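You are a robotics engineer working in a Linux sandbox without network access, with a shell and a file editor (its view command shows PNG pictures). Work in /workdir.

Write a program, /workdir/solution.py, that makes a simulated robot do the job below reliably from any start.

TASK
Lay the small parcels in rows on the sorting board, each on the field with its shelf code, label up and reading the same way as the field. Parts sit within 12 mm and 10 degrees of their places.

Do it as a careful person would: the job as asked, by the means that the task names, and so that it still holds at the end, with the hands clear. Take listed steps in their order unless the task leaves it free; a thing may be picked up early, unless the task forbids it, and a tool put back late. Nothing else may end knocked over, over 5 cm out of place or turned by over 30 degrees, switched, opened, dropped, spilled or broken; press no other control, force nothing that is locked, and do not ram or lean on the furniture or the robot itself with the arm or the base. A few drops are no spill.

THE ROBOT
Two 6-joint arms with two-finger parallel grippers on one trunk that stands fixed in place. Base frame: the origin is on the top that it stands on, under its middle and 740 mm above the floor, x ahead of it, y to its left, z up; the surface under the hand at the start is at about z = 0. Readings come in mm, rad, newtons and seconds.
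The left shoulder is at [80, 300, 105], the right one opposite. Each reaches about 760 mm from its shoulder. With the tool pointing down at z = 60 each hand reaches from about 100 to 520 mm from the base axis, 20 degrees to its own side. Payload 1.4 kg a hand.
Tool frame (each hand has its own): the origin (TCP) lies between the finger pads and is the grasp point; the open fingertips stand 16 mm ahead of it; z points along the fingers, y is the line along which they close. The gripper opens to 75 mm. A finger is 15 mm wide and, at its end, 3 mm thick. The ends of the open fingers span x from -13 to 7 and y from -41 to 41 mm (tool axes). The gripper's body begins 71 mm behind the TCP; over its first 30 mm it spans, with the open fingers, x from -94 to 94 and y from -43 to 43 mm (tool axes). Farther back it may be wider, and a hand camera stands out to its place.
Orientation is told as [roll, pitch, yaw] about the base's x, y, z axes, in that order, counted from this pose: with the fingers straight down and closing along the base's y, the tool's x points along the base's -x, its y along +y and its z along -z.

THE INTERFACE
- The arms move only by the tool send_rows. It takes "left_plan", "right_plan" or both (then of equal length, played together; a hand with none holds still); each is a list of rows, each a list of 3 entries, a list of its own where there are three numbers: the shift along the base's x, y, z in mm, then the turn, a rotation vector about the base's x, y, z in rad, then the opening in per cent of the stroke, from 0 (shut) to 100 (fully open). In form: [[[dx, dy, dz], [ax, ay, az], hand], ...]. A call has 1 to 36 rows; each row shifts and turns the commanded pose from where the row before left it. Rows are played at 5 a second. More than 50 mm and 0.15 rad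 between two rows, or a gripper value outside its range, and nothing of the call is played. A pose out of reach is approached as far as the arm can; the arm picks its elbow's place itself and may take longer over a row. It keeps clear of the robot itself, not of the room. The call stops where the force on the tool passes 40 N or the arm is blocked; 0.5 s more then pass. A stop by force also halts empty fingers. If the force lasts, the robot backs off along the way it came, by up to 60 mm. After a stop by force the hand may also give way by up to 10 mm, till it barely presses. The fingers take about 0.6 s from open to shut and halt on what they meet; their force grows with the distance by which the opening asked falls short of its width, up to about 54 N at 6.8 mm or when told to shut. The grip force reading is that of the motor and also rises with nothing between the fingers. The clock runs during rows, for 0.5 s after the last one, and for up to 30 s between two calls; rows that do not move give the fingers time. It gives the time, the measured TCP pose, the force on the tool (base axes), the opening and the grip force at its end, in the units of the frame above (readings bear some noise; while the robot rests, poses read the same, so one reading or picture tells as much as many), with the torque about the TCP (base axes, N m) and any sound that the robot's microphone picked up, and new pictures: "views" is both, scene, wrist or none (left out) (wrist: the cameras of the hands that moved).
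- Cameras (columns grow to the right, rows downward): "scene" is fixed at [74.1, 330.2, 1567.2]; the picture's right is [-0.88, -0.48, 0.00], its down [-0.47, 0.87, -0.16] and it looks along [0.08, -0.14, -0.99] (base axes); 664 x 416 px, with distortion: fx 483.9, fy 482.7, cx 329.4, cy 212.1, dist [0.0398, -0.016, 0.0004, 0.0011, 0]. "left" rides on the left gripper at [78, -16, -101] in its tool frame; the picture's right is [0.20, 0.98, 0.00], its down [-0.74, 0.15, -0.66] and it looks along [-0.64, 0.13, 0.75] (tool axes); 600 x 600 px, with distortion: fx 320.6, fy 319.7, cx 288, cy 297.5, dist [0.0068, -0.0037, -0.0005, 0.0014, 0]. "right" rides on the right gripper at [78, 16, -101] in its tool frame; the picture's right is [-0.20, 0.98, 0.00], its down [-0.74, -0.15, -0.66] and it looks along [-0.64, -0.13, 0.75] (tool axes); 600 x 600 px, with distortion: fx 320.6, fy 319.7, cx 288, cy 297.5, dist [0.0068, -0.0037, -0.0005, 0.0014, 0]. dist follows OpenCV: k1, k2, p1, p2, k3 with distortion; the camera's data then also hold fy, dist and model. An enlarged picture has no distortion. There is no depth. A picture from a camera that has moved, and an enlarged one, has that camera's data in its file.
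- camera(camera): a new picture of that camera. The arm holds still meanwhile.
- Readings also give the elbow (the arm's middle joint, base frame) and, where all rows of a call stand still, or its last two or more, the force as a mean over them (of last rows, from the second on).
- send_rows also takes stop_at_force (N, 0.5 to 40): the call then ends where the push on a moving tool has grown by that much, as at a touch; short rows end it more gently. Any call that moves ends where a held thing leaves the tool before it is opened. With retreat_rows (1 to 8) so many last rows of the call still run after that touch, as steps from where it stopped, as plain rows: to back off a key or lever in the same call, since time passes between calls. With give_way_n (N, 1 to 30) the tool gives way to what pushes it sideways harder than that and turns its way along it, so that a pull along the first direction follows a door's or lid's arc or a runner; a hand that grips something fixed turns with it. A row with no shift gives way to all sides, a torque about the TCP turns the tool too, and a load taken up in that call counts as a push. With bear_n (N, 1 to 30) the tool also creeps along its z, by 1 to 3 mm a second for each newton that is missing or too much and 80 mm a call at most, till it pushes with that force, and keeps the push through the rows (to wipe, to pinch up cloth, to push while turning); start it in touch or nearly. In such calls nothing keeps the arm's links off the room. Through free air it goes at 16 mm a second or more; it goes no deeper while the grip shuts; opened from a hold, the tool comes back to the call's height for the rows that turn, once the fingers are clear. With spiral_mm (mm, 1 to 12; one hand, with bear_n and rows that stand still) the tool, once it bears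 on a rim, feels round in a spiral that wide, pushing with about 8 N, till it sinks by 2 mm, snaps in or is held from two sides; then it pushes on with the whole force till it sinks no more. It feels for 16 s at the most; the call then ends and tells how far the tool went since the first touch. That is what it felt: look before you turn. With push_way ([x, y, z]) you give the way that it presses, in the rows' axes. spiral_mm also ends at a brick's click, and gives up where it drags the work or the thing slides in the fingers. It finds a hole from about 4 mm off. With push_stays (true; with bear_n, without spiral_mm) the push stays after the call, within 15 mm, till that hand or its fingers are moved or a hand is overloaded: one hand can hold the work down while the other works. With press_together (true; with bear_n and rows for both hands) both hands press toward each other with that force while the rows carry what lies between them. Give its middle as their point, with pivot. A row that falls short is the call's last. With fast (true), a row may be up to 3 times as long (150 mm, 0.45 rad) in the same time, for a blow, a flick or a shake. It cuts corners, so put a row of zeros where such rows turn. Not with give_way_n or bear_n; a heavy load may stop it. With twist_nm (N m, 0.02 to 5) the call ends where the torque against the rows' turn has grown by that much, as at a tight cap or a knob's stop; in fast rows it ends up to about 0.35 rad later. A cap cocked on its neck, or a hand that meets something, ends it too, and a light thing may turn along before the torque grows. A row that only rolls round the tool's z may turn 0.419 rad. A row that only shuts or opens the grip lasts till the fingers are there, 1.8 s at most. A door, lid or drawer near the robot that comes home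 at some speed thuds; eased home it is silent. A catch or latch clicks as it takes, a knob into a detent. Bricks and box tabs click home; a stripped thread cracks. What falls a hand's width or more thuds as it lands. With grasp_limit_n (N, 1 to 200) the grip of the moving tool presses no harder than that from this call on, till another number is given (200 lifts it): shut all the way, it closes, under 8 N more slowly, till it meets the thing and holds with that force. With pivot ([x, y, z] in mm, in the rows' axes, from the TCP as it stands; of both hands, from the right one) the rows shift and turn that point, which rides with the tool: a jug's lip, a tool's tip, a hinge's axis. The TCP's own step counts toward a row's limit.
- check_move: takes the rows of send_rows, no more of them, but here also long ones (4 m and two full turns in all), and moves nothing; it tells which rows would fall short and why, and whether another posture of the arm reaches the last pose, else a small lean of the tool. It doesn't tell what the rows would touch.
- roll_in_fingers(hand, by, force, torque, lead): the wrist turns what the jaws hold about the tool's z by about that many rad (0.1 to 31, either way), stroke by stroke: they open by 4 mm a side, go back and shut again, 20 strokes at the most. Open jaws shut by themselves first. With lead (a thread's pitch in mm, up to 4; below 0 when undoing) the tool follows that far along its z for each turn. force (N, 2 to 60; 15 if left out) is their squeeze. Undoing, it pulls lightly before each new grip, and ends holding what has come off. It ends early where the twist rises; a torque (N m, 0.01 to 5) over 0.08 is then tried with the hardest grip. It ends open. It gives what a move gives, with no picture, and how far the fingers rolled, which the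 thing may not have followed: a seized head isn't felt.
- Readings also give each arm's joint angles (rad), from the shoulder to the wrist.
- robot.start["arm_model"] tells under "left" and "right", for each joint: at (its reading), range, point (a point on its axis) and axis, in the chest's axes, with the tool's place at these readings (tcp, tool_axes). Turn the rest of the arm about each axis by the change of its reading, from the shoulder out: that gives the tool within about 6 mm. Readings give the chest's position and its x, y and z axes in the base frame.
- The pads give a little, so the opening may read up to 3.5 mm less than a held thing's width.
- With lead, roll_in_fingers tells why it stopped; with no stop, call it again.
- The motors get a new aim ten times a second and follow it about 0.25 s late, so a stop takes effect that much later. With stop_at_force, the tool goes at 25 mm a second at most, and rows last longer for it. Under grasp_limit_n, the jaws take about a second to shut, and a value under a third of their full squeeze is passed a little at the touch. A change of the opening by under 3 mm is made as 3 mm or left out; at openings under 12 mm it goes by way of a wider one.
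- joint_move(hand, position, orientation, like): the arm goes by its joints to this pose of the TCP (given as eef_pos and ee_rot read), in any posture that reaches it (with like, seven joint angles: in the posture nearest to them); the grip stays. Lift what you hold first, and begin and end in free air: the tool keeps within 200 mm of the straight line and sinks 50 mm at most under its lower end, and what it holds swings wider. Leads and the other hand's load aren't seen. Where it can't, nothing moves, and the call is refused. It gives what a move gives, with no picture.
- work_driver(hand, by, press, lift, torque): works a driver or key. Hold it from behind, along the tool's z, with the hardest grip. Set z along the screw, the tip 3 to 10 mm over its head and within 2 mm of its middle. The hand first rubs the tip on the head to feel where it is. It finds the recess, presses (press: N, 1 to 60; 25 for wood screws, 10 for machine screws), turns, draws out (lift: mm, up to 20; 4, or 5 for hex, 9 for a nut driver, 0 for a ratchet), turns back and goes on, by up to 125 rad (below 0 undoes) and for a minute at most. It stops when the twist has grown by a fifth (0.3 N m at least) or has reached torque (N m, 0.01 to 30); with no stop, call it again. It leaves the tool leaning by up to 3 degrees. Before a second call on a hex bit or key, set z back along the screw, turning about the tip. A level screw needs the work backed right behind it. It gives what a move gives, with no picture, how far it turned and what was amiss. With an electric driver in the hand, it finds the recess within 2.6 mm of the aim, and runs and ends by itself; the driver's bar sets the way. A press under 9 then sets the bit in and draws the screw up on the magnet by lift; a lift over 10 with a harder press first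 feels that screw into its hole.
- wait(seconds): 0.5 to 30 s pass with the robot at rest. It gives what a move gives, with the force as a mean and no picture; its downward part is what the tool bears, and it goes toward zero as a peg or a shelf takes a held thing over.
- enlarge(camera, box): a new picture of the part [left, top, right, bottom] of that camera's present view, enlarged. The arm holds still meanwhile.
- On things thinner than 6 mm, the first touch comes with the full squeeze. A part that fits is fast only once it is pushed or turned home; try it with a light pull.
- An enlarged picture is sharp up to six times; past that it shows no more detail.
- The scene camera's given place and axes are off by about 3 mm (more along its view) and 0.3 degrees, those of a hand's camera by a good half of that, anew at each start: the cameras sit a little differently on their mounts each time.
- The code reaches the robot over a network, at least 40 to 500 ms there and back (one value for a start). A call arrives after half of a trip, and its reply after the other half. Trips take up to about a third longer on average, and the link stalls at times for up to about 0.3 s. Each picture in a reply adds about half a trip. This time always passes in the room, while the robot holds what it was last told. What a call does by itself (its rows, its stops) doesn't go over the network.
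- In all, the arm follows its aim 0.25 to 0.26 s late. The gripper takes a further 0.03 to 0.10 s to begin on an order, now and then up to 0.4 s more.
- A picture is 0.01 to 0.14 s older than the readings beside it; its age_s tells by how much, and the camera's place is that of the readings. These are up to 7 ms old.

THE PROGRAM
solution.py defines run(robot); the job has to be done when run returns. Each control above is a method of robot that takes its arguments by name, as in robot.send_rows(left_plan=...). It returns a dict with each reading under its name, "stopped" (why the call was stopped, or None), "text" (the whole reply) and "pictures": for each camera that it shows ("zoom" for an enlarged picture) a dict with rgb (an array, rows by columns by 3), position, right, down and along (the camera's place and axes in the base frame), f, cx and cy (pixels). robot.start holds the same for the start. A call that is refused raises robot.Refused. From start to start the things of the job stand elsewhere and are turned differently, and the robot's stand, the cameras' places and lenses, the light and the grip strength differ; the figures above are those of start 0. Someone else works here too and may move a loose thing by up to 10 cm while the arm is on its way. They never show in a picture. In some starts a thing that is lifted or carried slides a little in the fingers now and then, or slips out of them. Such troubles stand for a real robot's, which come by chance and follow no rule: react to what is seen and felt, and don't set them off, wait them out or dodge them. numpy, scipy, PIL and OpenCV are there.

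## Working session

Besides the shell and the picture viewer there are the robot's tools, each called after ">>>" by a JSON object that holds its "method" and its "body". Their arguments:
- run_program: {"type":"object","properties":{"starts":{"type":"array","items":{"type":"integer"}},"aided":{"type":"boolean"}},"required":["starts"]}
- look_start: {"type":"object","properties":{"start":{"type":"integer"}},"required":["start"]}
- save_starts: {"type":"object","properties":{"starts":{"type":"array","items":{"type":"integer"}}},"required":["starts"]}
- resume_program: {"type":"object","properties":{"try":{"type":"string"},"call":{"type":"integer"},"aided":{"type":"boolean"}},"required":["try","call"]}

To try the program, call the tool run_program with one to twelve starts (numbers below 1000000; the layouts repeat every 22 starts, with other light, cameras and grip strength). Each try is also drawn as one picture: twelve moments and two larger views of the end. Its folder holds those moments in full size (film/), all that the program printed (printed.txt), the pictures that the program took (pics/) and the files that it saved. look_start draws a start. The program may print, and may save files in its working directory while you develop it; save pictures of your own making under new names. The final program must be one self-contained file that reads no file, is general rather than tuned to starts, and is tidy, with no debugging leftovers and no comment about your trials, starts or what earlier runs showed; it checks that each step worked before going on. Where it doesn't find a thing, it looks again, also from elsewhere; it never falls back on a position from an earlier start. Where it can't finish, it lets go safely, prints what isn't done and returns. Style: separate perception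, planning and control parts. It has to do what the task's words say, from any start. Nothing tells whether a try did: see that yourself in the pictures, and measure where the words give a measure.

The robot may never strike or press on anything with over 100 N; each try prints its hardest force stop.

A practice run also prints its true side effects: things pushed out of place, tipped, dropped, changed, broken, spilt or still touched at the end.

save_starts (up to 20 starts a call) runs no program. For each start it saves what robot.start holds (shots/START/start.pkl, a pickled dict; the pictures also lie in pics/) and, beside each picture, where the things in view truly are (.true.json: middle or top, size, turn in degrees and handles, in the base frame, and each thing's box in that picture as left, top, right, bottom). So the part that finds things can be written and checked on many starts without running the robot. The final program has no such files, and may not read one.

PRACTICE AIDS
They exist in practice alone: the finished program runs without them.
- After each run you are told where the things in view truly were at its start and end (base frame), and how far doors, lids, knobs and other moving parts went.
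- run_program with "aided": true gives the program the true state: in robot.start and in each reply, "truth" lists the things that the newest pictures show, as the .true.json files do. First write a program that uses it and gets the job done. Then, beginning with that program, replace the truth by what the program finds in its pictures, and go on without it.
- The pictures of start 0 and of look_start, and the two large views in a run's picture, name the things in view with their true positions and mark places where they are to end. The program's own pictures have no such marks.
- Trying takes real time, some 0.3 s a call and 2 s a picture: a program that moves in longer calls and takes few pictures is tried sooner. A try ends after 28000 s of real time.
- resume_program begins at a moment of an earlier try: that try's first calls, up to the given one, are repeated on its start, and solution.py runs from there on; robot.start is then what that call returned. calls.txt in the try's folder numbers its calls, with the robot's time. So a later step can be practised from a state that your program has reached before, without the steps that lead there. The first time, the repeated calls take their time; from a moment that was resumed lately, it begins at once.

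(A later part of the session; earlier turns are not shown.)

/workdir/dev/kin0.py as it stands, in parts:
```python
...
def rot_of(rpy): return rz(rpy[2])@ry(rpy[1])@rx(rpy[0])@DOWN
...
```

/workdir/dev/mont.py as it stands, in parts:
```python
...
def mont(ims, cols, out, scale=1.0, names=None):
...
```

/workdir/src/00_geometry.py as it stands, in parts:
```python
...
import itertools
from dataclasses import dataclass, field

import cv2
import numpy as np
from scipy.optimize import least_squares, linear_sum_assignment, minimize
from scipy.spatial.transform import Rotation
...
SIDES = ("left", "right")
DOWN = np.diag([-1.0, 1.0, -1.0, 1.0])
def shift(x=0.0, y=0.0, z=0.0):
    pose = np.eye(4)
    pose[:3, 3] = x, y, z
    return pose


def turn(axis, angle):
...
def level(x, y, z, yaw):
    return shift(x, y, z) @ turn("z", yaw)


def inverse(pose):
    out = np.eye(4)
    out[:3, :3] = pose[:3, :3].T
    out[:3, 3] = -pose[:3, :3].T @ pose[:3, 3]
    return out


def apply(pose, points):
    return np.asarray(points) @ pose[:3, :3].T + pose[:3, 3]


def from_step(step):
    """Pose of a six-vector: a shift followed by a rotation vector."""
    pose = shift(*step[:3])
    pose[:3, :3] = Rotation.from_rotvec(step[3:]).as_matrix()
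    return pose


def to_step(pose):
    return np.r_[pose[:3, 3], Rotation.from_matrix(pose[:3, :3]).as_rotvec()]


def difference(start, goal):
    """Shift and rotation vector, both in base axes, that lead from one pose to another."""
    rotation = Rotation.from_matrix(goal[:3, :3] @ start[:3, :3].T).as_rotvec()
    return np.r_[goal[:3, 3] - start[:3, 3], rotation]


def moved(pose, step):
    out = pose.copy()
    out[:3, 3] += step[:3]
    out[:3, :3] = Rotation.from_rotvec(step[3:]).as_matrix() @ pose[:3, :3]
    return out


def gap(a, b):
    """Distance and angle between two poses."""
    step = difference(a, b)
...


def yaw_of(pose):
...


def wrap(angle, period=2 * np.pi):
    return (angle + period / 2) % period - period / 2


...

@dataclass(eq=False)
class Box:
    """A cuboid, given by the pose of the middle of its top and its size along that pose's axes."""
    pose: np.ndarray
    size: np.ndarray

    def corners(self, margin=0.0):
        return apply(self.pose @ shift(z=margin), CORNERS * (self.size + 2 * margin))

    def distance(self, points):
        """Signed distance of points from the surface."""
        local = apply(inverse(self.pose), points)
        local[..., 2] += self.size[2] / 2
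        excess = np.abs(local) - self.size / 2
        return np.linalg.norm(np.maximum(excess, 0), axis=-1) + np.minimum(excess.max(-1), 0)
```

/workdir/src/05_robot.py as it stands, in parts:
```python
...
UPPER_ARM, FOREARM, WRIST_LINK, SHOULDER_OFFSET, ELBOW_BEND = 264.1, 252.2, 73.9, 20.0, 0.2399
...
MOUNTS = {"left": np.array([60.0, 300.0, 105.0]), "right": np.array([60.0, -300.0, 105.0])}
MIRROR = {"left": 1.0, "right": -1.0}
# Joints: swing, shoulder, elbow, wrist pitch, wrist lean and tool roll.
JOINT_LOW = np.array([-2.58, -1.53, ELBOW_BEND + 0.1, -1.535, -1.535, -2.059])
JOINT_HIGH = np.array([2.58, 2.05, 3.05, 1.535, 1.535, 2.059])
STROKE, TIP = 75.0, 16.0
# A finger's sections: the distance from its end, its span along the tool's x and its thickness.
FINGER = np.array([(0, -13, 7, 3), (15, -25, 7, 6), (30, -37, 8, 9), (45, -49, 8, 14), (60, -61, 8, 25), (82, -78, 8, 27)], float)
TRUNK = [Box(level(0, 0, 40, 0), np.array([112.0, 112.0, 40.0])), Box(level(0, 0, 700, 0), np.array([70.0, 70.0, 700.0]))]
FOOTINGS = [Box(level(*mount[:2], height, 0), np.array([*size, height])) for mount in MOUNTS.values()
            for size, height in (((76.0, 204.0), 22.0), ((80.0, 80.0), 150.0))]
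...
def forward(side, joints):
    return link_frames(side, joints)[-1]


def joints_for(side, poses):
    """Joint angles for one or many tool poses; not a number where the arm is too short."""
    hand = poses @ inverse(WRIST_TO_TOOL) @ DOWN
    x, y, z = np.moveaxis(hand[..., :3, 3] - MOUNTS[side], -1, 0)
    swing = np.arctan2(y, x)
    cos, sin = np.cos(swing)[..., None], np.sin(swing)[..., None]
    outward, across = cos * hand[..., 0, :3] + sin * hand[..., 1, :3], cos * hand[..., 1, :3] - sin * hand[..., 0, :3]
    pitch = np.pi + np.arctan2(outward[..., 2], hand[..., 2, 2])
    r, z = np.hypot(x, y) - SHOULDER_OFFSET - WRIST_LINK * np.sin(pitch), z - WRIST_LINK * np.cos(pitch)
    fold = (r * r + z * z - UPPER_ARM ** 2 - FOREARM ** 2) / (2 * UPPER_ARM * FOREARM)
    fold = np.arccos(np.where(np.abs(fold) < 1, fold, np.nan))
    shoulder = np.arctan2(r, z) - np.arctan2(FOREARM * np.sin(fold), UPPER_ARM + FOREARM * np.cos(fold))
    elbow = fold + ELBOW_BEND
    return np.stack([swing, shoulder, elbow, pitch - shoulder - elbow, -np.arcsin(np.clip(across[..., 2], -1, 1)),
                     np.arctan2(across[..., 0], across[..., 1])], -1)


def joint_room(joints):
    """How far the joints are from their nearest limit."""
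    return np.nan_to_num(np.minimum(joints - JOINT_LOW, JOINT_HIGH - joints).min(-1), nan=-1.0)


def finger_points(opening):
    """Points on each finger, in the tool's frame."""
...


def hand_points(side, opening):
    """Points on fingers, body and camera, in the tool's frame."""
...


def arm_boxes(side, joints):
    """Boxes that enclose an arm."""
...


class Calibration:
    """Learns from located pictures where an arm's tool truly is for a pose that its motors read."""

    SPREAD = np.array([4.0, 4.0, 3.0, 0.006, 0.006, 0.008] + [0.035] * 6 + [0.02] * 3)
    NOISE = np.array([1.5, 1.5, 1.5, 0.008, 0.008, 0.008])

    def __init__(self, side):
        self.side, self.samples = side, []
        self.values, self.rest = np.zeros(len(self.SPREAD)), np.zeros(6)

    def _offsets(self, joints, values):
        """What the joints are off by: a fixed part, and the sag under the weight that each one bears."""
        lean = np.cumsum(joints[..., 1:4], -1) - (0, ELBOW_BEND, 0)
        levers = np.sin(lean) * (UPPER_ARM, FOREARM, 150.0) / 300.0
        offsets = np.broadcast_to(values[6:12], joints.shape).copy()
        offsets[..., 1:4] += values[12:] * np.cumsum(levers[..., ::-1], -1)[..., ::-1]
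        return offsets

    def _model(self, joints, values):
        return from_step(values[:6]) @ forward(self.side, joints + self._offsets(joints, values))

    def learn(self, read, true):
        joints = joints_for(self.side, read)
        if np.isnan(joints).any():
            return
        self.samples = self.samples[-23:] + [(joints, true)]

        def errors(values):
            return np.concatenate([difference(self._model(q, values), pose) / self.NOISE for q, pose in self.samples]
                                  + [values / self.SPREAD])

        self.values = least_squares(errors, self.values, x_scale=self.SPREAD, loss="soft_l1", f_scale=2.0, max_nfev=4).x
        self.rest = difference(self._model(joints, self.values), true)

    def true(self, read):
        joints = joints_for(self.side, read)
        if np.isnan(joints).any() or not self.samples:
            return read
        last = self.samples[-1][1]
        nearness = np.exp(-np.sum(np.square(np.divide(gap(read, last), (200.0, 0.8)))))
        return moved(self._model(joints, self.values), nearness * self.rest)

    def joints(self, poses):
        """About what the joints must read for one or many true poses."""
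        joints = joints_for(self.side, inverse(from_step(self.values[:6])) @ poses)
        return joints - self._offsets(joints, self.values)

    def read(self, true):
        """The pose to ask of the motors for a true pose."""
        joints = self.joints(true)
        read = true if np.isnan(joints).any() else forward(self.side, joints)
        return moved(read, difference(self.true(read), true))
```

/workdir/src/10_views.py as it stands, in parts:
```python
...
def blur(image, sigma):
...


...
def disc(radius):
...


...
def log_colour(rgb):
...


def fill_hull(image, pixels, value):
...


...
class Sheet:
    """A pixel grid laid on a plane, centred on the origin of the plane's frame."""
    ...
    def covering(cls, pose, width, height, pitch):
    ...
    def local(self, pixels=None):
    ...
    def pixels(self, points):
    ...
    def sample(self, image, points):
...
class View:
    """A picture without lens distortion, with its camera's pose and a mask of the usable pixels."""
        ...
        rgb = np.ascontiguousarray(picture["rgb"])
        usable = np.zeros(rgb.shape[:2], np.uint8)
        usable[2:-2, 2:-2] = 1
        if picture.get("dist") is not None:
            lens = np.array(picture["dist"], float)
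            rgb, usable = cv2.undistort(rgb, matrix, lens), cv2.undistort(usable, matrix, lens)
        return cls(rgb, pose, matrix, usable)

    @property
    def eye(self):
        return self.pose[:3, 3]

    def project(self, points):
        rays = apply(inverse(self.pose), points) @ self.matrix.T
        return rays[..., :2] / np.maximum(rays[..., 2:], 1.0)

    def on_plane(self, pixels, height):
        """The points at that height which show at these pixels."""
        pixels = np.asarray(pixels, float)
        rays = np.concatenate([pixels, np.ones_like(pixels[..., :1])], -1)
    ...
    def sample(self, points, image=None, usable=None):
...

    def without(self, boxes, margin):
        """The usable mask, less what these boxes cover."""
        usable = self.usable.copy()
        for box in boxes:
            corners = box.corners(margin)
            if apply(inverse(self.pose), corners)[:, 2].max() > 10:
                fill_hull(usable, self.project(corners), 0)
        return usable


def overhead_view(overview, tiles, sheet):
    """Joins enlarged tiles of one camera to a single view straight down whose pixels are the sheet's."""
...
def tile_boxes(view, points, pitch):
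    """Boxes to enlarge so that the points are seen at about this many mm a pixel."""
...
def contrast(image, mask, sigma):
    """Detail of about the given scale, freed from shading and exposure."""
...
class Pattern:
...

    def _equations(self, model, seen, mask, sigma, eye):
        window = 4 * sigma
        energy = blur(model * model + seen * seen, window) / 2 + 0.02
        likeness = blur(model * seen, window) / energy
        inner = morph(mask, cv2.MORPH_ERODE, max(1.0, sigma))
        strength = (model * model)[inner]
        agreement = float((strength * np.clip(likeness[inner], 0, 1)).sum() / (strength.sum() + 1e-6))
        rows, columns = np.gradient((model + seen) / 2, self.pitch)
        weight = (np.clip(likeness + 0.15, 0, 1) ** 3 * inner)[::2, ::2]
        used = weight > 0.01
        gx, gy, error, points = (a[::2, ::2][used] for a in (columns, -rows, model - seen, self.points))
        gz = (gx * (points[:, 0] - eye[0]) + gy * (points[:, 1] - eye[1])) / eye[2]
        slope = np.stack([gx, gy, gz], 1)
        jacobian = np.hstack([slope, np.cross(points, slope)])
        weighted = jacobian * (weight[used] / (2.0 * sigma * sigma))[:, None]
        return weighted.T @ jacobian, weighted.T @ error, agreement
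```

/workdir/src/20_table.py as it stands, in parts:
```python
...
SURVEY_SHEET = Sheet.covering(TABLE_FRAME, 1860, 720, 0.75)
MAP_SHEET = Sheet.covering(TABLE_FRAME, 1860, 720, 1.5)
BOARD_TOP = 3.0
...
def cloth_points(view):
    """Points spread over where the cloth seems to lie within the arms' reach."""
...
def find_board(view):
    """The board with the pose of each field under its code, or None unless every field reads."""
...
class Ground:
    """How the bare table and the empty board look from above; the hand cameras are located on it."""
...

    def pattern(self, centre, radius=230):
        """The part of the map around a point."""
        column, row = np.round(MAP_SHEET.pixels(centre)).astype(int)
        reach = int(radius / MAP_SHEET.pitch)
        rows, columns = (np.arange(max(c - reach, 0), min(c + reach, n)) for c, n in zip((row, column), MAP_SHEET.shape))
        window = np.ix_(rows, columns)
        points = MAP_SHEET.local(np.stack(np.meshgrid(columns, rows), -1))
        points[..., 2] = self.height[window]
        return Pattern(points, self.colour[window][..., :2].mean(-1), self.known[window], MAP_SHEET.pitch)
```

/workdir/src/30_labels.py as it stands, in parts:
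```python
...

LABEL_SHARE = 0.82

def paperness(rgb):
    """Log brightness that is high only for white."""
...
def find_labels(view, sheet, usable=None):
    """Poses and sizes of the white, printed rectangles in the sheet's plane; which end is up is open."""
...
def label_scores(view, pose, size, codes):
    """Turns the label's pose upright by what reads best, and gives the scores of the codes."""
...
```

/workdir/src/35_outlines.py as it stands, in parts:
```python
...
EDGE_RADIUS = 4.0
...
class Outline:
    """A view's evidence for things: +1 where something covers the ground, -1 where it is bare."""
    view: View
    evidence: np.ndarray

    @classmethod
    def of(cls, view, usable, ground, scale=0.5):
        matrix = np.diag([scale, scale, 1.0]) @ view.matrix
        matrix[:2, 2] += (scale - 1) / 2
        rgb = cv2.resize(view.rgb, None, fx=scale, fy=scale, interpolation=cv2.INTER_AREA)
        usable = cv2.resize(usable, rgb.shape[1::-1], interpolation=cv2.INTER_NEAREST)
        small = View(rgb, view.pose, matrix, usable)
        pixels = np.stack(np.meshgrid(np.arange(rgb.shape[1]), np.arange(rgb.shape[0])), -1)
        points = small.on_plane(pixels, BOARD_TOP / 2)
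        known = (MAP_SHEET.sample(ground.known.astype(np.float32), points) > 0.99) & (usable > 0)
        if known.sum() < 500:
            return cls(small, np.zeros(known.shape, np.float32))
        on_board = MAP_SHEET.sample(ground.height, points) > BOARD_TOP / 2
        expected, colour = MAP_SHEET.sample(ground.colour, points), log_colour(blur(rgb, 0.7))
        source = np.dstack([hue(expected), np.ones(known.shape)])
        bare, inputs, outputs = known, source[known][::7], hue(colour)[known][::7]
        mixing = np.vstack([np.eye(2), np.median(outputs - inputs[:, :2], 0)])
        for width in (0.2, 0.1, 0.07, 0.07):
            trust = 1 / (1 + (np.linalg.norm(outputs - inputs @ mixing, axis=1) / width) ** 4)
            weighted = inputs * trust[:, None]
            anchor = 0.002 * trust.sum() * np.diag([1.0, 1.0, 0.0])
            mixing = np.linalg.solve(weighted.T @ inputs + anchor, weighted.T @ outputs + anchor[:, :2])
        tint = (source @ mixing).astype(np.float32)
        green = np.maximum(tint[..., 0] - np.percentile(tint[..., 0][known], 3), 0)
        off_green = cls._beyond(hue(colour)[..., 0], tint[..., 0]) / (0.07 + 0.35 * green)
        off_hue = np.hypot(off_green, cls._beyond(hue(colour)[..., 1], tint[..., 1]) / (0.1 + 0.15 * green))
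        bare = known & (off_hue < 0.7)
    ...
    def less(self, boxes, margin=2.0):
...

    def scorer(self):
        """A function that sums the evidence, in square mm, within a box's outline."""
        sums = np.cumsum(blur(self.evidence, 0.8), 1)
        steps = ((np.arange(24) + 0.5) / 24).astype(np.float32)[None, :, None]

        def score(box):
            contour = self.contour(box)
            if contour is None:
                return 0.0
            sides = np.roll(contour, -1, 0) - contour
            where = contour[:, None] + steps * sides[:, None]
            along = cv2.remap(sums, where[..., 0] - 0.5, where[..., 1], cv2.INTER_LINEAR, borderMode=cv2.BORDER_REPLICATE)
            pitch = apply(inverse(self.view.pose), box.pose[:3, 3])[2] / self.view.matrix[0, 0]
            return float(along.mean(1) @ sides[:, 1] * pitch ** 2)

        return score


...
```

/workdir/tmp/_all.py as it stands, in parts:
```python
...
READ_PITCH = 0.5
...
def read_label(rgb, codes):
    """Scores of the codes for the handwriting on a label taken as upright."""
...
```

```bash
cd /workdir; python3 - <<'E'
import re
def sub(path, old, new, count=1):
    s=open(path).read(); assert old in s,(path,old[:60]); open(path,'w').write(s.replace(old,new,count))
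p='src/05_robot.py'
sub(p,'"""Joint angles for one or many tool poses; not a number where the arm is too short."""','"""Joint angles for one or many tool poses; where the arm is too short, it is stretched out."""')
sub(p,"fold = np.arccos(np.where(np.abs(fold) < 1, fold, np.nan))","fold = np.arccos(np.clip(fold, -1, 1))")
sub(p,"np.nan_to_num(np.minimum(joints - JOINT_LOW, JOINT_HIGH - joints).min(-1), nan=-1.0)","np.minimum(joints - JOINT_LOW, JOINT_HIGH - joints).min(-1)")
sub(p,"ELBOW_BEND + 0.1,","ELBOW_BEND + 0.2,")
sub(p,"(15, -25, 7, 6), (30, -37, 8, 9), (45, -49, 8, 14), (60, -61, 8, 25)","(15, -25, 7, 5), (30, -37, 8, 8), (45, -49, 8, 12), (62, -62, 8, 25)")
s=open(p).read()
s=s[:s.index('class Calibration:')]+'''class Calibration:
    """Learns from located pictures where an arm's tool truly is for a pose that its motors read."""

    # Likely sizes of the errors: the base's pose, each joint's zero, three sags and the tool's place.
    SPREAD = np.array([6.0, 6.0, 3.0, 0.006, 0.006, 0.008] + [0.035] * 6 + [0.02] * 3 + [1.5] * 3)
    NOISE = np.array([1.2, 1.2, 1.2, 0.007, 0.007, 0.007])

    def __init__(self, side):
        self.side, self.samples = side, []
        self.errors, self.rest = np.zeros(len(self.SPREAD)), np.zeros(6)

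    @staticmethod
    def _offsets(joints, errors):
        """What the joints are off by: a fixed part, and the sag under the weight that each one bears."""
        levers = np.sin(np.cumsum(joints[..., 1:4], -1) - (0, ELBOW_BEND, 0)) * (0.9, 0.85, 0.5)
        offsets = np.broadcast_to(errors[6:12], joints.shape).copy()
        offsets[..., 1:4] += errors[12:15] * np.cumsum(levers[..., ::-1], -1)[..., ::-1]
        return offsets

    def _model(self, joints, errors):
        return from_step(errors[:6]) @ forward(self.side, joints + self._offsets(joints, errors)) @ shift(*errors[15:])

    def learn(self, read, true):
        joints = joints_for(self.side, read)
        self.samples = self.samples[-19:] + [(joints, true)]

        def misses(errors):
            return np.concatenate([difference(self._model(q, errors), pose) / self.NOISE for q, pose in self.samples])

        miss = misses(self.errors)
        slopes = np.transpose([(miss - misses(self.errors + 0.1 * step)) / 0.1 for step in np.diag(self.SPREAD)])
        scaled, trust = np.zeros(len(self.SPREAD)), np.ones(len(miss))
        for _ in range(4):
            weighted = slopes.T * trust
            scaled = np.linalg.solve(weighted @ slopes + np.eye(len(scaled)), weighted @ miss - self.errors / self.SPREAD)
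            trust = 1 / (1 + ((miss - slopes @ scaled) / 3) ** 2)
        self.errors = self.errors + scaled * self.SPREAD
        self.rest = difference(self._model(joints, self.errors), true)

    def true(self, read):
        if not self.samples:
            return read
        nearness = np.exp(-np.sum(np.square(np.divide(gap(read, self.samples[-1][1]), (200.0, 0.8)))))
        return moved(self._model(joints_for(self.side, read), self.errors), nearness * self.rest)

    def joints(self, poses):
        """About what the joints must read for one or many true poses."""
        joints = joints_for(self.side, inverse(from_step(self.errors[:6])) @ poses @ shift(*-self.errors[15:]))
        return joints - self._offsets(joints, self.errors)

    def read(self, true):
        """The pose to ask of the motors for a true pose."""
        read = forward(self.side, self.joints(true))
        return moved(read, difference(self.true(read), true))
'''
open(p,'w').write(s)
sub('src/00_geometry.py','least_squares, ','')
sub('src/00_geometry.py','from dataclasses import dataclass, field\n','from dataclasses import dataclass, field, replace\nfrom functools import cached_property\n')
sub('src/00_geometry.py','def wrap(angle','''def tilt_of(pose):
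    return np.arccos(np.clip(pose[2, 2], -1, 1))


def wrap(angle''')

p='src/10_views.py'
sub(p,'''    @property
    def eye(self):
        return self.pose[:3, 3]
''','''    @classmethod
    def from_hand(cls, picture, read, tool, opening):
        """A hand camera's view, moved with the tool from its read pose to a better one, less the gripper."""
        view = cls.of(picture)
        view.pose = tool @ inverse(read) @ view.pose
        view.usable[int(view.project(apply(tool, (10, 0, -66)))[1]):] = 0
        for finger in finger_points(opening):
            fill_hull(view.usable, view.project(apply(tool, finger)), 0)
        view.usable = cv2.erode(view.usable, disc(6))
        return view

    @property
    def eye(self):
        return self.pose[:3, 3]

    @cached_property
    def shade(self):
        return log_colour(blur(self.rgb[..., :2].mean(-1), 0.8))
''')
sub(p,'''    def without(self, boxes, margin):''','''    def coarseness(self, pose, points):
        """Most mm a pixel with which points of a frame's plane, given in that frame, are seen."""
        eye = apply(inverse(pose), self.eye)
        depth = apply(inverse(self.pose) @ pose, points)[..., 2]
        slant = np.linalg.norm(points - eye, axis=-1) / max(eye[2], 1e-3)
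        return np.where(depth > 0, depth * slant / self.matrix[0, 0], np.inf)

    def without(self, boxes, margin):''')
s=open(p).read()
a=s.index('@dataclass(eq=False)\nclass Pattern:'); b=s.index('    def _equations')
s=s[:a]+'''@dataclass(eq=False)
class Fit:
    """Where a pattern was found, how much of it agreed, the area in view and the doubt left in the pose."""
    pose: np.ndarray
    agreement: float = 0.0
    area: float = 0.0
    doubt: np.ndarray = None


@dataclass(eq=False)
class Pattern:
    """Log brightness of a nearly flat surface on a grid centred on its own frame."""
    shade: np.ndarray
    mask: np.ndarray
    pitch: float
    relief: object = 0.0

    @cached_property
    def points(self):
        points = Sheet(None, self.shade.shape, self.pitch).local()
        points[..., 2] = self.relief
        return points

    @property
    def area(self):
        return self.mask.sum() * self.pitch ** 2

    def search(self, view, usable, pose, reach):
        """The pose, shifted in its plane by up to the reach, at which the view is most like the pattern."""
        margin = int(reach / self.pitch)
        sheet = Sheet(pose, tuple(n + 2 * margin for n in self.shade.shape), self.pitch)
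        seen, mask = view.sample(sheet.points(), view.shade, usable)
        mask &= view.coarseness(pose, sheet.local()) < 3 * self.pitch
        likeness = cv2.matchTemplate(contrast(seen, mask, 3), contrast(self.shade, self.mask, 3), cv2.TM_CCORR)
        row, column = np.unravel_index(likeness.argmax(), likeness.shape)
        return pose @ shift((column - margin) * self.pitch, (margin - row) * self.pitch) if likeness.any() else pose

    def fit(self, view, usable, pose, spread, scales):
        """Moves the pose, whose six parts are known to the given spread, until the view shows the pattern there."""
        prior, stiffness = pose, np.diag(1.0 / np.square(spread))
        sharp = self.mask & (view.coarseness(pose, self.points) < 2.2 * self.pitch)
        for sigma in scales:
            for _ in range(6):
                seen, mask = view.sample(apply(pose, self.points), view.shade, usable)
                mask &= sharp
                if mask.sum() < 400:
                    return Fit(prior)
                information, pull, agreement = self._equations(
                    contrast(self.shade, mask, sigma), contrast(seen, mask, sigma), mask, sigma,
                    apply(inverse(pose), view.eye))
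                step = np.linalg.solve(information + stiffness, pull + stiffness @ to_step(inverse(pose) @ prior))
                pose = pose @ from_step(step)
                if np.abs(step * [1, 1, 1, 100, 100, 100]).max() < 0.06 * sigma * self.pitch:
                    break
        doubt = np.sqrt(np.diag(np.linalg.inv(information + stiffness)))
        return Fit(pose, agreement, mask.sum() * self.pitch ** 2, doubt)

'''+s[b:]
open(p,'w').write(s)

p='src/20_table.py'
s=open(p).read()
s=s[:s.index('    def pattern(self, centre')]+'''    def height_at(self, point):
        return BOARD_TOP if self.board.plate.distance(np.r_[point[:2], BOARD_TOP]) < 0.5 else 0.0

    def pattern(self, centre, radius=220):
        """The part of the map around a point, and its pose."""
        reach = int(radius / MAP_SHEET.pitch)
        middle = np.clip(MAP_SHEET.pixels(centre)[::-1], 0, np.array(MAP_SHEET.shape) - 1).astype(int)
        rows, columns = (np.arange(max(m - reach, 0), min(m + reach, n)) for m, n in zip(middle, MAP_SHEET.shape))
        window = np.ix_(rows, columns)
        pattern = Pattern(self.colour[window][..., :2].mean(-1), self.known[window], MAP_SHEET.pitch, self.height[window])
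        return pattern, MAP_SHEET.pose @ shift(*MAP_SHEET.local((columns.mean(), rows.mean())))

    def locate(self, view, usable):
        """The correction to a hand camera's pose that makes its view agree with the map, or None."""
        ahead = view.pose[:2, 2] / max(np.linalg.norm(view.pose[:2, 2]), 0.5)
        pattern, pose = self.pattern(np.r_[view.eye[:2] + 110 * ahead, 0.0])
        for reach in (0, 27):
            start = pattern.search(view, usable, pose, reach) if reach else pose
            fit = pattern.fit(view, usable, start, (20, 20, 10, 0.08, 0.08, 0.08), (5, 3, 1.5))
            distance, angle = gap(pose, fit.pose)
            if fit.agreement > 0.66 and np.all(fit.doubt < (1, 1, 1.5, 0.015, 0.015, 0.01)) and distance < 32 and angle < 0.16:
                return pose @ inverse(fit.pose)
        return None
'''
open(p,'w').write(s)
sub('src/30_labels.py','LABEL_SHARE = 0.82','LABEL_SHARE = 0.8')
s=open('src/30_labels.py').read()
s+='''def print_share(view, usable, frame, size):
    """The share of a face that is dark print on lighter ground, or None if too little of it shows."""
    sheet = Sheet.covering(frame, *size, 0.5)
    rgb, seen = view.sample(sheet.points(), usable=usable)
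    if seen.mean() < 0.35:
        return None
    return float((cv2.morphologyEx(paperness(blur(rgb, 0.8)), cv2.MORPH_BLACKHAT, disc(7)) > 0.3)[seen].mean())


'''
open('src/30_labels.py','w').write(s)

p='src/35_outlines.py'
s=open(p).read()
a=s.index('    def scorer(self):')
s=s[:a]+'''    def scorer(self, near):
        """A function that sums the evidence, in square mm at the distance of a point, within a box's outline."""
        sums = np.cumsum(blur(self.evidence, 0.8), 1)
        steps = ((np.arange(24) + 0.5) / 24).astype(np.float32)[None, :, None]
        pitch = apply(inverse(self.view.pose), near)[2] / self.view.matrix[0, 0]

        def score(box):
            contour = self.contour(box)
            if contour is None:
                return 0.0
            sides = np.roll(contour, -1, 0) - contour
            where = contour[:, None] + steps * sides[:, None]
            along = cv2.remap(sums, where[..., 0] - 0.5, where[..., 1], cv2.INTER_LINEAR, borderMode=cv2.BORDER_REPLICATE)
            return float(along.mean(1) @ sides[:, 1] * pitch ** 2)

        return score

    def fit(self, guess, spread, ground):
        """The box resting near the guess that fits best, its size known to the spread, and its share of support."""
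        score, floor = self.scorer(guess.pose[:3, 3]), ground.height_at(guess.pose[:3, 3])

        def box_of(values):
            size = np.maximum(values[3:], 20.0)
            return Box(level(values[0], values[1], floor + size[2], values[2] / 60), size)

        def cost(values):
            return 20 * np.sum(((values[3:] - guess.size) / spread) ** 2) - score(box_of(values))

        best = np.r_[guess.pose[:2, 3], 60 * yaw_of(guess.pose), guess.size]
        for step in (8.0, 3.0):
            simplex = best + np.vstack([np.zeros(6), step * np.eye(6)])
            best = minimize(cost, best, method="Nelder-Mead",
                            options=dict(initial_simplex=simplex, xatol=0.2, fatol=1.0, maxfev=500)).x
        box = box_of(best)
        whole = Outline(self.view, np.ones_like(self.evidence)).scorer(guess.pose[:3, 3])(box)
        return box, score(box) / max(whole, 1.0)

    def boxes(self, ground):
        """Boxes for the parcel-sized things that the evidence shows on the table, the clearest first."""
        boxes, rest = [], self
        pitch = self.view.eye[2] / self.view.matrix[0, 0]
        for _ in range(14):
            heat = blur(rest.evidence, 16 / pitch)
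            if heat.max() < 0.2:
                break
            peak = np.unravel_index(heat.argmax(), heat.shape)[::-1]
            middle = self.view.on_plane(peak, 35.0)
            guesses = [Box(level(*middle[:2], 50, yaw) @ shift(y=along), np.array([42.0, 98.0, 50.0]))
                       for yaw in np.arange(12) * np.pi / 12 for along in (-24, -12, 0, 12, 24)]
            box, support = rest.fit(max(guesses, key=rest.scorer(middle)), (12, 20, 4), ground)
            if box.size[0] > box.size[1]:
                box = Box(box.pose @ turn("z", np.pi / 2), box.size[[1, 0, 2]])
            if support > 0.25 and 26 < box.size[0] < 70 and 40 < box.size[1] < 135:
                boxes.append(box)
                rest = rest.less([box], 4.0)
            blank = np.ones(heat.shape, np.uint8)
            cv2.circle(blank, tuple(map(int, peak)), int(25 / pitch), 0, -1)
            rest = Outline(rest.view, rest.evidence * blank)
        return boxes


'''
open(p,'w').write(s)
E
cat > src/40_scene.py <<'E'
# ======================================================================================
# Perception: the scene
# ======================================================================================

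USUAL_HEIGHT, TALLEST = 42.0, 56.0
# How far a label may be from where it is expected: across, along, up, and about these three axes.
FROM_AFAR = (8, 8, 0.05, 0.001, 0.001, 0.1)
FROM_NEAR = (8, 8, 10, 0.1, 0.1, 0.1)
IN_HAND = (1.5, 10, 8, 0.2, 0.03, 0.02)


@dataclass(eq=False)
class Parcel:
    """A parcel. The frame of its box is that of the label, if one shows on top."""
    box: Box
    label: Pattern = None
    readings: list = field(default_factory=list)
    eye: np.ndarray = None      # Where the label was seen from, for as long as its height is a guess.
    faced: bool = False         # It is known that a label which doesn't show on top isn't toward -x either.
    code: str = None
    failures: int = 0

    @property
    def bulk(self):
        """The room that it may take up."""
        extra = max(TALLEST - self.box.size[2], 0.0) if self.eye is not None else 0.0
        return Box(self.box.pose @ shift(z=extra), self.box.size + (0, 0, extra))

    def read(self, view, usable, codes):
        """Adds a reading of the label if all of it shows."""
        rgb, seen = view.sample(Sheet.covering(self.box.pose, *(self.box.size[:2] * LABEL_SHARE - 2), READ_PITCH).points(),
                                usable=usable)
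        if seen.all():
            self.readings.append(read_label(rgb, codes))

    def find_label(self, view, usable, spread):
        """The best fit of the label near where it is expected."""
        fit = self.label.fit(view, usable, self.box.pose, spread, (4, 2.5, 1.5))
        if fit.agreement < 0.8:
            start = self.label.search(view, usable, self.box.pose, 30)
            fit = max(fit, self.label.fit(view, usable, start, spread, (4, 2.5, 1.5)), key=lambda f: f.agreement * f.area)
        return fit

    def triangulate(self, pose, eye):
        """Corrects the label's scale, and the pose found with it, by the two lines of sight."""
        apart = (self.box.pose[:3, 3] - self.eye) - (pose[:3, 3] - eye)
        scale = float(np.clip((eye - self.eye) @ apart / (apart @ apart), 0.8, 1.25))
        self.label = replace(self.label, pitch=self.label.pitch * scale)
        self.box.size[:2] *= scale
        self.eye = None
        return shift(*(scale - 1) * (pose[:3, 3] - eye)) @ pose


class Scene:
    """What is known of the board and the parcels, in the frame in which the scene camera sees them."""

    def __init__(self, board):
        self.board, self.ground, self.parcels, self.mislaid = board, None, [], []
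        self.fixtures = TRUNK + FOOTINGS + [board.rail]

    def others(self, parcel):
        return [other.box for other in self.parcels if other is not parcel]

    def visible(self, view, parcel):
        """The view's usable mask, less what may stand before a parcel."""
        distance = np.linalg.norm(parcel.box.pose[:2, 3] - view.eye[:2])
        top = parcel.box.corners()[:, 2].max()
        return view.without([box for box in self.others(parcel) + self.fixtures if box.pose[2, 3] > top - 3
                             and np.linalg.norm(box.pose[:2, 3] - view.eye[:2]) < distance], 0)

    def follow(self, view, parcel, near):
        """Finds a labelled parcel again. Gives True, False if it has gone, or None if the view can't tell."""
        fit = parcel.find_label(view, self.visible(view, parcel), FROM_NEAR if near else FROM_AFAR)
        share = fit.area / parcel.label.area
        if share < 0.5 or fit.agreement < 0.68:
            return False if share > 0.8 and (fit.agreement < 0.5 or not near) else None
        pose, guessed = fit.pose, parcel.eye is not None
        if near and guessed and np.linalg.norm(view.eye - parcel.eye) > 60:
            pose = parcel.triangulate(pose, view.eye)
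        if tilt_of(pose) < 0.1:
            pose = level(*pose[:3, 3], yaw_of(pose))
            height = pose[2, 3] - self.ground.height_at(pose[:3, 3])
            if guessed or abs(height - parcel.box.size[2]) < 6:
                parcel.box.size[2] = np.clip(height, 20, TALLEST + 6)
        parcel.box.pose = pose
        return True

    def adopt_labels(self, view, sheet, measured=False):
        """Makes parcels of the new labels that show on the sheet; they replace parcels without one at their place."""
        for pose, size in find_labels(view, sheet):
            under = [parcel for parcel in self.parcels if parcel.box.distance(pose[:3, 3]) < 12]
            if any(parcel.label is not None for parcel in under):
                continue
            pose, scores = label_scores(view, pose, size, list(self.board.fields))
            if max(scores.values()) < 12:
                continue
            shade, seen = view.sample(Sheet.covering(pose, *(size + 4), 0.75).points(), view.shade)
            box = Box(pose, np.r_[size / LABEL_SHARE, pose[2, 3] - self.ground_height(pose)])
            found = Parcel(box, Pattern(shade, seen, 0.75), [scores], None if measured else view.eye.copy())
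            self.parcels = [parcel for parcel in self.parcels if parcel not in under] + [found]

    def ground_height(self, pose):
        return BOARD_TOP if self.board.plate.distance(np.r_[pose[:2, 3], BOARD_TOP]) < 0.5 else 0.0

    def outline(self, view):
        return Outline.of(view, view.without(self.fixtures, 4), self.ground)

    def adopt_outlines(self, view):
        """Makes parcels of the clearest new things that show no label, while parcels are missing."""
        missing = len(self.board.fields) - len(self.parcels)
        if missing > 0:
            boxes = self.outline(view).less([parcel.bulk for parcel in self.parcels], 5).boxes(self.ground)
            self.parcels += [Parcel(box) for box in boxes[:missing]]

    def survey(self, view):
        """Takes in a view of the whole table from above."""
        kept = [parcel for parcel in self.parcels if parcel.label is not None and self.follow(view, parcel, False) is not False]
        self.parcels = kept
        self.adopt_labels(view, replace(SURVEY_SHEET, pose=shift(z=USUAL_HEIGHT) @ SURVEY_SHEET.pose))
        if self.ground is None:
            self.ground = Ground(view, self.board, self.others(None) + TRUNK + FOOTINGS)
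        self.adopt_outlines(view)
        self.assign()

    def examine(self, view, parcel):
        """Looks closely for a parcel. Gives the parcel that is there now, if any."""
        if parcel.label is not None:
            if not self.follow(view, parcel, True):
                return None
            if len(parcel.readings) < 3:
                parcel.read(view, self.visible(view, parcel), list(self.board.fields))
            return parcel
        self.adopt_labels(view, Sheet.covering(parcel.box.pose, 220, 220, 0.75))
        if parcel not in self.parcels:
            return self.parcels[-1]
        box, support = self.outline(view).less(self.others(parcel), 3).fit(parcel.box, (3, 4, 2), self.ground)
        if support < 0.25:
            return None
        parcel.box = box
        return parcel

    def find_face(self, view, parcel):
        """Tells from the long side of a parcel that shows which way its label faces, and turns its frame that way."""
        box = parcel.box
        if apply(inverse(box.pose), view.eye)[0] < 0:
            box.pose = box.pose @ turn("z", np.pi)
        face = box.pose @ shift(x=box.size[0] / 2, z=-box.size[2] / 2) @ turn("y", np.pi / 2)
        before = [other for other in self.others(parcel) + self.fixtures if apply(inverse(face), other.corners())[:, 2].max() > 10]
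        share = print_share(view, view.without(before, 0), face, (0.6 * box.size[2], 0.7 * box.size[1]))
        parcel.faced = share is not None
        if parcel.faced and share < 0.04:
            box.pose = box.pose @ turn("z", np.pi)

    def assign(self):
        """Gives each label the code that makes all of them read best together."""
        codes, labelled = list(self.board.fields), [parcel for parcel in self.parcels if parcel.label is not None]
        scores = [[np.mean([reading[code] for reading in parcel.readings]) for code in codes] for parcel in labelled]
        for parcel in self.parcels:
            parcel.code = None
        if labelled:
            for row, column in zip(*linear_sum_assignment(scores, maximize=True)):
                labelled[row].code = codes[column]

    def place_of(self, parcel):
        return self.board.fields[parcel.code] @ shift(z=parcel.box.size[2])

    def is_placed(self, parcel, distance=7.0, angle=0.1):
        if parcel.code is None or parcel.eye is not None:
            return False
        step = difference(parcel.box.pose, self.place_of(parcel))
        return np.linalg.norm(step[:2]) < distance and np.linalg.norm(step[3:]) < angle and abs(step[2]) < 8


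E
cat > src/50_planning.py <<'E'
# ======================================================================================
# Planning
# ======================================================================================

PICK_PLAY, PLACE_PLAY = 10.0, 4.5
TIP_ANGLE, TIP_RETREAT = 1.05, 50.0
LOOK_HEIGHT = 115.0
MOVE_COST = 4.0


@dataclass(eq=False)
class Move:
    """One arm takes a parcel by a grasp, given in the parcel's frame, and lets go of it at a pose."""
    side: str
    grasp: np.ndarray
    goal: np.ndarray
    purpose: str
    cost: float


def grasps_for(box):
    """Tool poses in a parcel's frame, closing across its width, with the cost of each."""
    depth = np.clip(box.size[2] - 9, 18, 29)
    poses, costs = [], []
    for heading, pitch, along in itertools.product((90, -90), (0, 10, 20, 30, 40, -10, -20), (0, -15, 15)):
        poses.append(turn("z", np.radians(heading)) @ shift(x=along, z=TIP - depth) @ turn("y", -np.radians(pitch)) @ DOWN)
        costs.append((pitch / 20) ** 2 + abs(along) / 12)
    return np.array(poses), np.array(costs)


def tipped(box, spot):
    """The pose in which a parcel on its side stands on one edge, about to lie down on a spot with its x up."""
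    width, _, height = box.size
    sunk = EDGE_RADIUS * (np.sin(TIP_ANGLE) + np.cos(TIP_ANGLE) - 1)
    return spot @ shift(x=height / 2, z=-sunk) @ turn("y", -TIP_ANGLE) @ shift(x=width / 2, z=height)


def retreat_from(tipping):
    """The level shift that draws the lower finger from under a tipped parcel."""
    return shift(*TIP_RETREAT * tipping[:2, 2] / np.linalg.norm(tipping[:2, 2]))


def clearances(poses, points, obstacles):
    """For each pose, how far the points that ride on it stay from the obstacles, up to 20 mm."""
    room = np.full(len(poses), 20.0)
    spread = np.linalg.norm(points, axis=1).max()
    for box in obstacles:
        near = box.distance(poses[:, :3, 3]) < spread + 20
        if near.any():
            places = points @ poses[near, :3, :3].transpose(0, 2, 1) + poses[near, None, :3, 3]
            room[near] = np.minimum(room[near], box.distance(places).min(1))
    return room


def rim_points(size):
    """Points round a box at half its height and at its foot, in its frame."""
    across, along = np.linspace(-0.5, 0.5, 3), np.linspace(-0.5, 0.5, 6)
    return np.array(list(itertools.product(across, along, (-0.5, -0.95)))) * size


class Planner:
    """Chooses arms, grasps, resting places and ways."""

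    def __init__(self, scene, calibrations):
        self.scene, self.calibrations = scene, calibrations

    def obstacles(self, parcel):
        return [other.bulk for other in self.scene.parcels if other is not parcel] + self.scene.fixtures

    def room(self, side, tools):
        return joint_room(self.calibrations[side].joints(tools))

    def stance_costs(self, side, tools, opening, obstacles):
        """How awkward these tool poses are for an arm; infinite where it can't go."""
        room = np.minimum(self.room(side, tools) - 0.05, self.room(side, shift(z=20) @ tools))
        points = hand_points(side, min(opening, STROKE))
        lowest = (tools[:, 2, :3] @ points.T).min(1) + tools[:, 2, 3]
        able = (room > 0) & (lowest > 2)
        clear = clearances(tools[able], points, obstacles)
        costs = np.full(len(tools), np.inf)
        costs[able] = np.where(clear > -2, 1.5 * np.exp(-room[able] / 0.1) + 3 * np.exp(-clear / 4), np.inf)
        return costs

    def hold_costs(self, poses, grasps, opening, obstacles):
        """Costs of holding a parcel at each pose (rows) with each arm and grasp (columns)."""
        tools = (poses[:, None] @ grasps).reshape(-1, 4, 4)
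        return np.hstack([self.stance_costs(side, tools, opening, obstacles).reshape(len(poses), -1) for side in SIDES])

    def free_spots(self, size, obstacles):
        """Poses on the ground where a box of this size can lie flat and free, with the cost of each."""
        scene, points = self.scene, rim_points(size + (10, 10, 0)) + (0, 0, size[2])
        spots = np.array([level(x, y, 0, yaw) for x in range(135, 450, 35) for y in range(-385, 386, 35)
                          for yaw in np.arange(8) * np.pi / 4])
        foot = (points * (1, 1, 0)) @ spots[:, :3, :3].transpose(0, 2, 1) + spots[:, None, :3, 3]
        on_board = scene.board.plate.distance(foot + (0, 0, 1)) < 0
        inside = Box(scene.ground.table.pose, scene.ground.table.size - (80, 80, 0)).distance(foot - (0, 0, 1)) < 0
        spots[on_board.all(1), 2, 3] = BOARD_TOP
        spots = spots[inside.all(1) & (on_board.all(1) | ~on_board.any(1))]
        clear = clearances(spots, points, obstacles)
        return spots[clear > 8], 2 * np.exp(-clear[clear > 8] / 10)

    def goals(self, parcel, obstacles):
        """Poses at which to let go of a parcel for good or to turn it over, with the cost of each."""
        box = parcel.box
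        if parcel.label is None:
            spots, costs = self.free_spots(box.size[::-1] + (30, 10, 0), obstacles)
            return tipped(box, spots), costs + np.linalg.norm(spots[:, :2, 3] - (290, 0), axis=1) / 100
        offsets = np.array([0.0, -2.5, 2.5])
        poses = np.array([self.scene.place_of(parcel) @ shift(x=offset) for offset in offsets])
        free = clearances(poses, rim_points(box.size), obstacles) > 3
        return poses[free], np.abs(offsets[free]) / 2.5

    def move_for(self, parcel, relays, arm=None):
        """The first move of the best way to bring a parcel to its goal with up to so many rests, or None."""
        box, obstacles = parcel.box, self.obstacles(parcel)
        grasps, grasp_costs = grasps_for(box)
        goals, goal_costs = self.goals(parcel, obstacles)
        if not len(goals):
            return None
        wide, narrow = box.size[0] + 2 * PICK_PLAY, box.size[0] + 2 * PLACE_PLAY
        taking = np.tile(grasp_costs, 2) + MOVE_COST
        ending = self.hold_costs(goals, grasps, narrow, obstacles) + goal_costs[:, None]
        if parcel.label is None:
            ending += self.hold_costs(np.array([retreat_from(goal) @ goal for goal in goals]), grasps, narrow, obstacles)
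        first = taking + self.hold_costs(box.pose[None], grasps, wide - 4, obstacles)[0]
        first += np.repeat([0.0 if side == arm else 0.4 for side in SIDES], len(grasps))
        options = [(first + ending, goals, "tip" if parcel.label is None else "place")]
        if relays and options[0][0].min() > 2.3 * MOVE_COST:
            spots, spot_costs = self.free_spots(box.size, obstacles)
            spots = spots @ shift(z=box.size[2])
            resting = self.hold_costs(spots, grasps, wide, obstacles)
            onward = ending.min(0)
            for _ in range(relays if len(spots) else 0):
                by_spot = resting + ((resting + taking + onward).min(1) + spot_costs)[:, None]
                options.append((first + by_spot, spots, "relay"))
                onward = by_spot.min(0)
        costs, poses, purpose = min(options, key=lambda option: option[0].min())
        row, column = np.unravel_index(costs.argmin(), costs.shape)
        if np.isinf(costs[row, column]):
            return None
        return Move(SIDES[column // len(grasps)], grasps[column % len(grasps)], poses[row], purpose, costs[row, column])

    def next_move(self, parcels, arm):
        """Which parcel to move now, and how. Those that need room to rest or turn go while the middle is free."""
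        direct = {parcel: self.move_for(parcel, 0, arm) for parcel in parcels if parcel.label is not None}

        def urgency(parcel):
            if parcel.label is None:
                return parcel.failures, 0, 0.0
            x, y = self.scene.place_of(parcel)[:2, 3]
            move = direct[parcel]
            if move is None or move.cost > 2.3 * MOVE_COST:
                return parcel.failures, 2, -abs(y) - x
            return parcel.failures, 1 if abs(y) > 150 else 3, 500 * (move.side != arm) - x

        for parcel in sorted(parcels, key=urgency):
            move = self.move_for(parcel, 2, arm)
            if move is not None:
                return parcel, move
        return None, None

    def viewpoint(self, parcel, arm, sideways):
        """An arm and a tool pose from which its camera sees a parcel's top, or one of its long sides."""
        box, obstacles, best = parcel.box, self.obstacles(parcel), (np.inf, None, None)
        for side, heading, back in itertools.product(SIDES, np.arange(16) * np.pi / 8, (0, 40, 80, 130)):
            tool = level(*box.pose[:2, 3], LOOK_HEIGHT, yaw_of(box.pose) + heading) @ shift(x=-back) @ DOWN
            tool = self.reachable(side, tool)
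            cost = self.stance_costs(side, shift(z=-20) @ tool[None], STROKE, obstacles)[0] + 0.5 * (side != arm)
            cost += 4 * tilt_of(tool @ DOWN) + abs(back - (80 if sideways else 0)) / 60
            if sideways:
                eye = apply(tool, (78, 0, -101))
                face = apply(box.pose, (np.sign(-np.cos(heading)) * box.size[0] / 2, 0, -0.6 * box.size[2]))
                hidden = clearances(np.eye(4)[None], np.linspace(face, eye, 20)[1:], obstacles)[0]
                cost += 6 * np.sin(heading) ** 2 + 4 * np.exp(-max(hidden, -5) / 6)
            best = min(best, (cost, side, tool), key=lambda option: option[0])
        return best[1:]

    def reachable(self, side, tool):
        """The pose, with the fingers leaned away from the shoulder as little as it takes to get there."""
        x, y = tool[:2, 3] - MOUNTS[side][:2]
        axis = np.array([y, -x, 0.0]) / np.hypot(x, y)
        options = np.tile(tool, (20, 1, 1))
        options[:, :3, :3] = Rotation.from_rotvec(0.035 * np.arange(20)[:, None] * axis).as_matrix() @ tool[:3, :3]
        return options[np.argmax(self.room(side, options) > 0.04)]

    def climb(self, side, tool, load):
        """Poses from the given one straight up till hand and load are above all parcels."""
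        points = np.vstack([hand_points(side, STROKE), load.corners() if load else np.empty((0, 3))])
        tallest = max([TALLEST] + [parcel.box.pose[2, 3] for parcel in self.scene.parcels])
        height, poses = tallest + (22 if load else 42), [tool]
        while (lack := height - apply(poses[-1], points)[:, 2].min()) > 1:
            poses.append(self.reachable(side, shift(z=poses[-1][2, 3] - tool[2, 3] + min(lack, 20)) @ tool))
        return poses

    def route(self, side, start, goal, load=None):
        """Poses that lead up from the start and round, over the table, to above the goal."""
        calibration = self.calibrations[side]
        up, end = self.climb(side, start, load), self.climb(side, goal, load)[-1]
        first, last = calibration.joints(up[-1]), calibration.joints(end)
        front = max(start[0, 3], goal[0, 3], self.scene.ground.table.corners()[:, 0].max() - 110)
        sweep = []
        for joints in np.linspace(first, last, int(np.abs(last - first).max() / 0.11) + 2)[1:-1]:
            tool = calibration.true(forward(side, joints))
            crowding = 20 - clearances(tool[None], hand_points(side, STROKE), TRUNK)[0]
            tool[0, 3] = min(tool[0, 3] + crowding, front if load else np.inf)
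            sweep.append(self.climb(side, self.reachable(side, tool), load)[-1])
        return up[1:] + sweep + [end]


E
cat > src/60_control.py <<'E'
# ======================================================================================
# Control
# ======================================================================================

GRIP_FORCE = 30.0
TOUCH_FORCE = 18.0


class Setback(Exception):
    """A step didn't work out, or the table isn't as it was last seen."""


class Link:
    """The robot and its latest readings."""

    def __init__(self, robot):
        self.robot, self.reply = robot, robot.start

    def send(self, plans, views=None, **options):
        """Plays rows for one hand or both; gives the reason if they were stopped."""
        length = max(map(len, plans.values()))
        plans = {side: rows + [[[0, 0, 0], [0, 0, 0], rows[-1][2]]] * (length - len(rows)) for side, rows in plans.items()}
        for first in range(0, length, 36):
            last = dict(views=views) if views and first + 36 >= length else {}
            self.reply = self.robot.send_rows(**{f"{side}_plan": rows[first:first + 36] for side, rows in plans.items()},
                                              **options, **last)
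            if self.reply["stopped"]:
                break
        return self.reply["stopped"]

    def picture(self, camera):
        return self.reply["pictures"].get(camera) or self.robot.camera(camera=camera)["pictures"][camera]

    def overhead(self, hidden):
        """A sharp view of the whole table, joined from enlarged pictures of the scene camera."""
        overview = View.of(self.robot.camera(camera="scene")["pictures"]["scene"])
        tiles = [View.of(self.robot.enlarge(camera="scene", box=box)["pictures"]["zoom"])
                 for box in tile_boxes(overview, cloth_points(overview), SURVEY_SHEET.pitch)]
        view = overhead_view(overview, tiles, SURVEY_SHEET)
        view.usable = view.without(hidden, 0)
        return view


class Arm:
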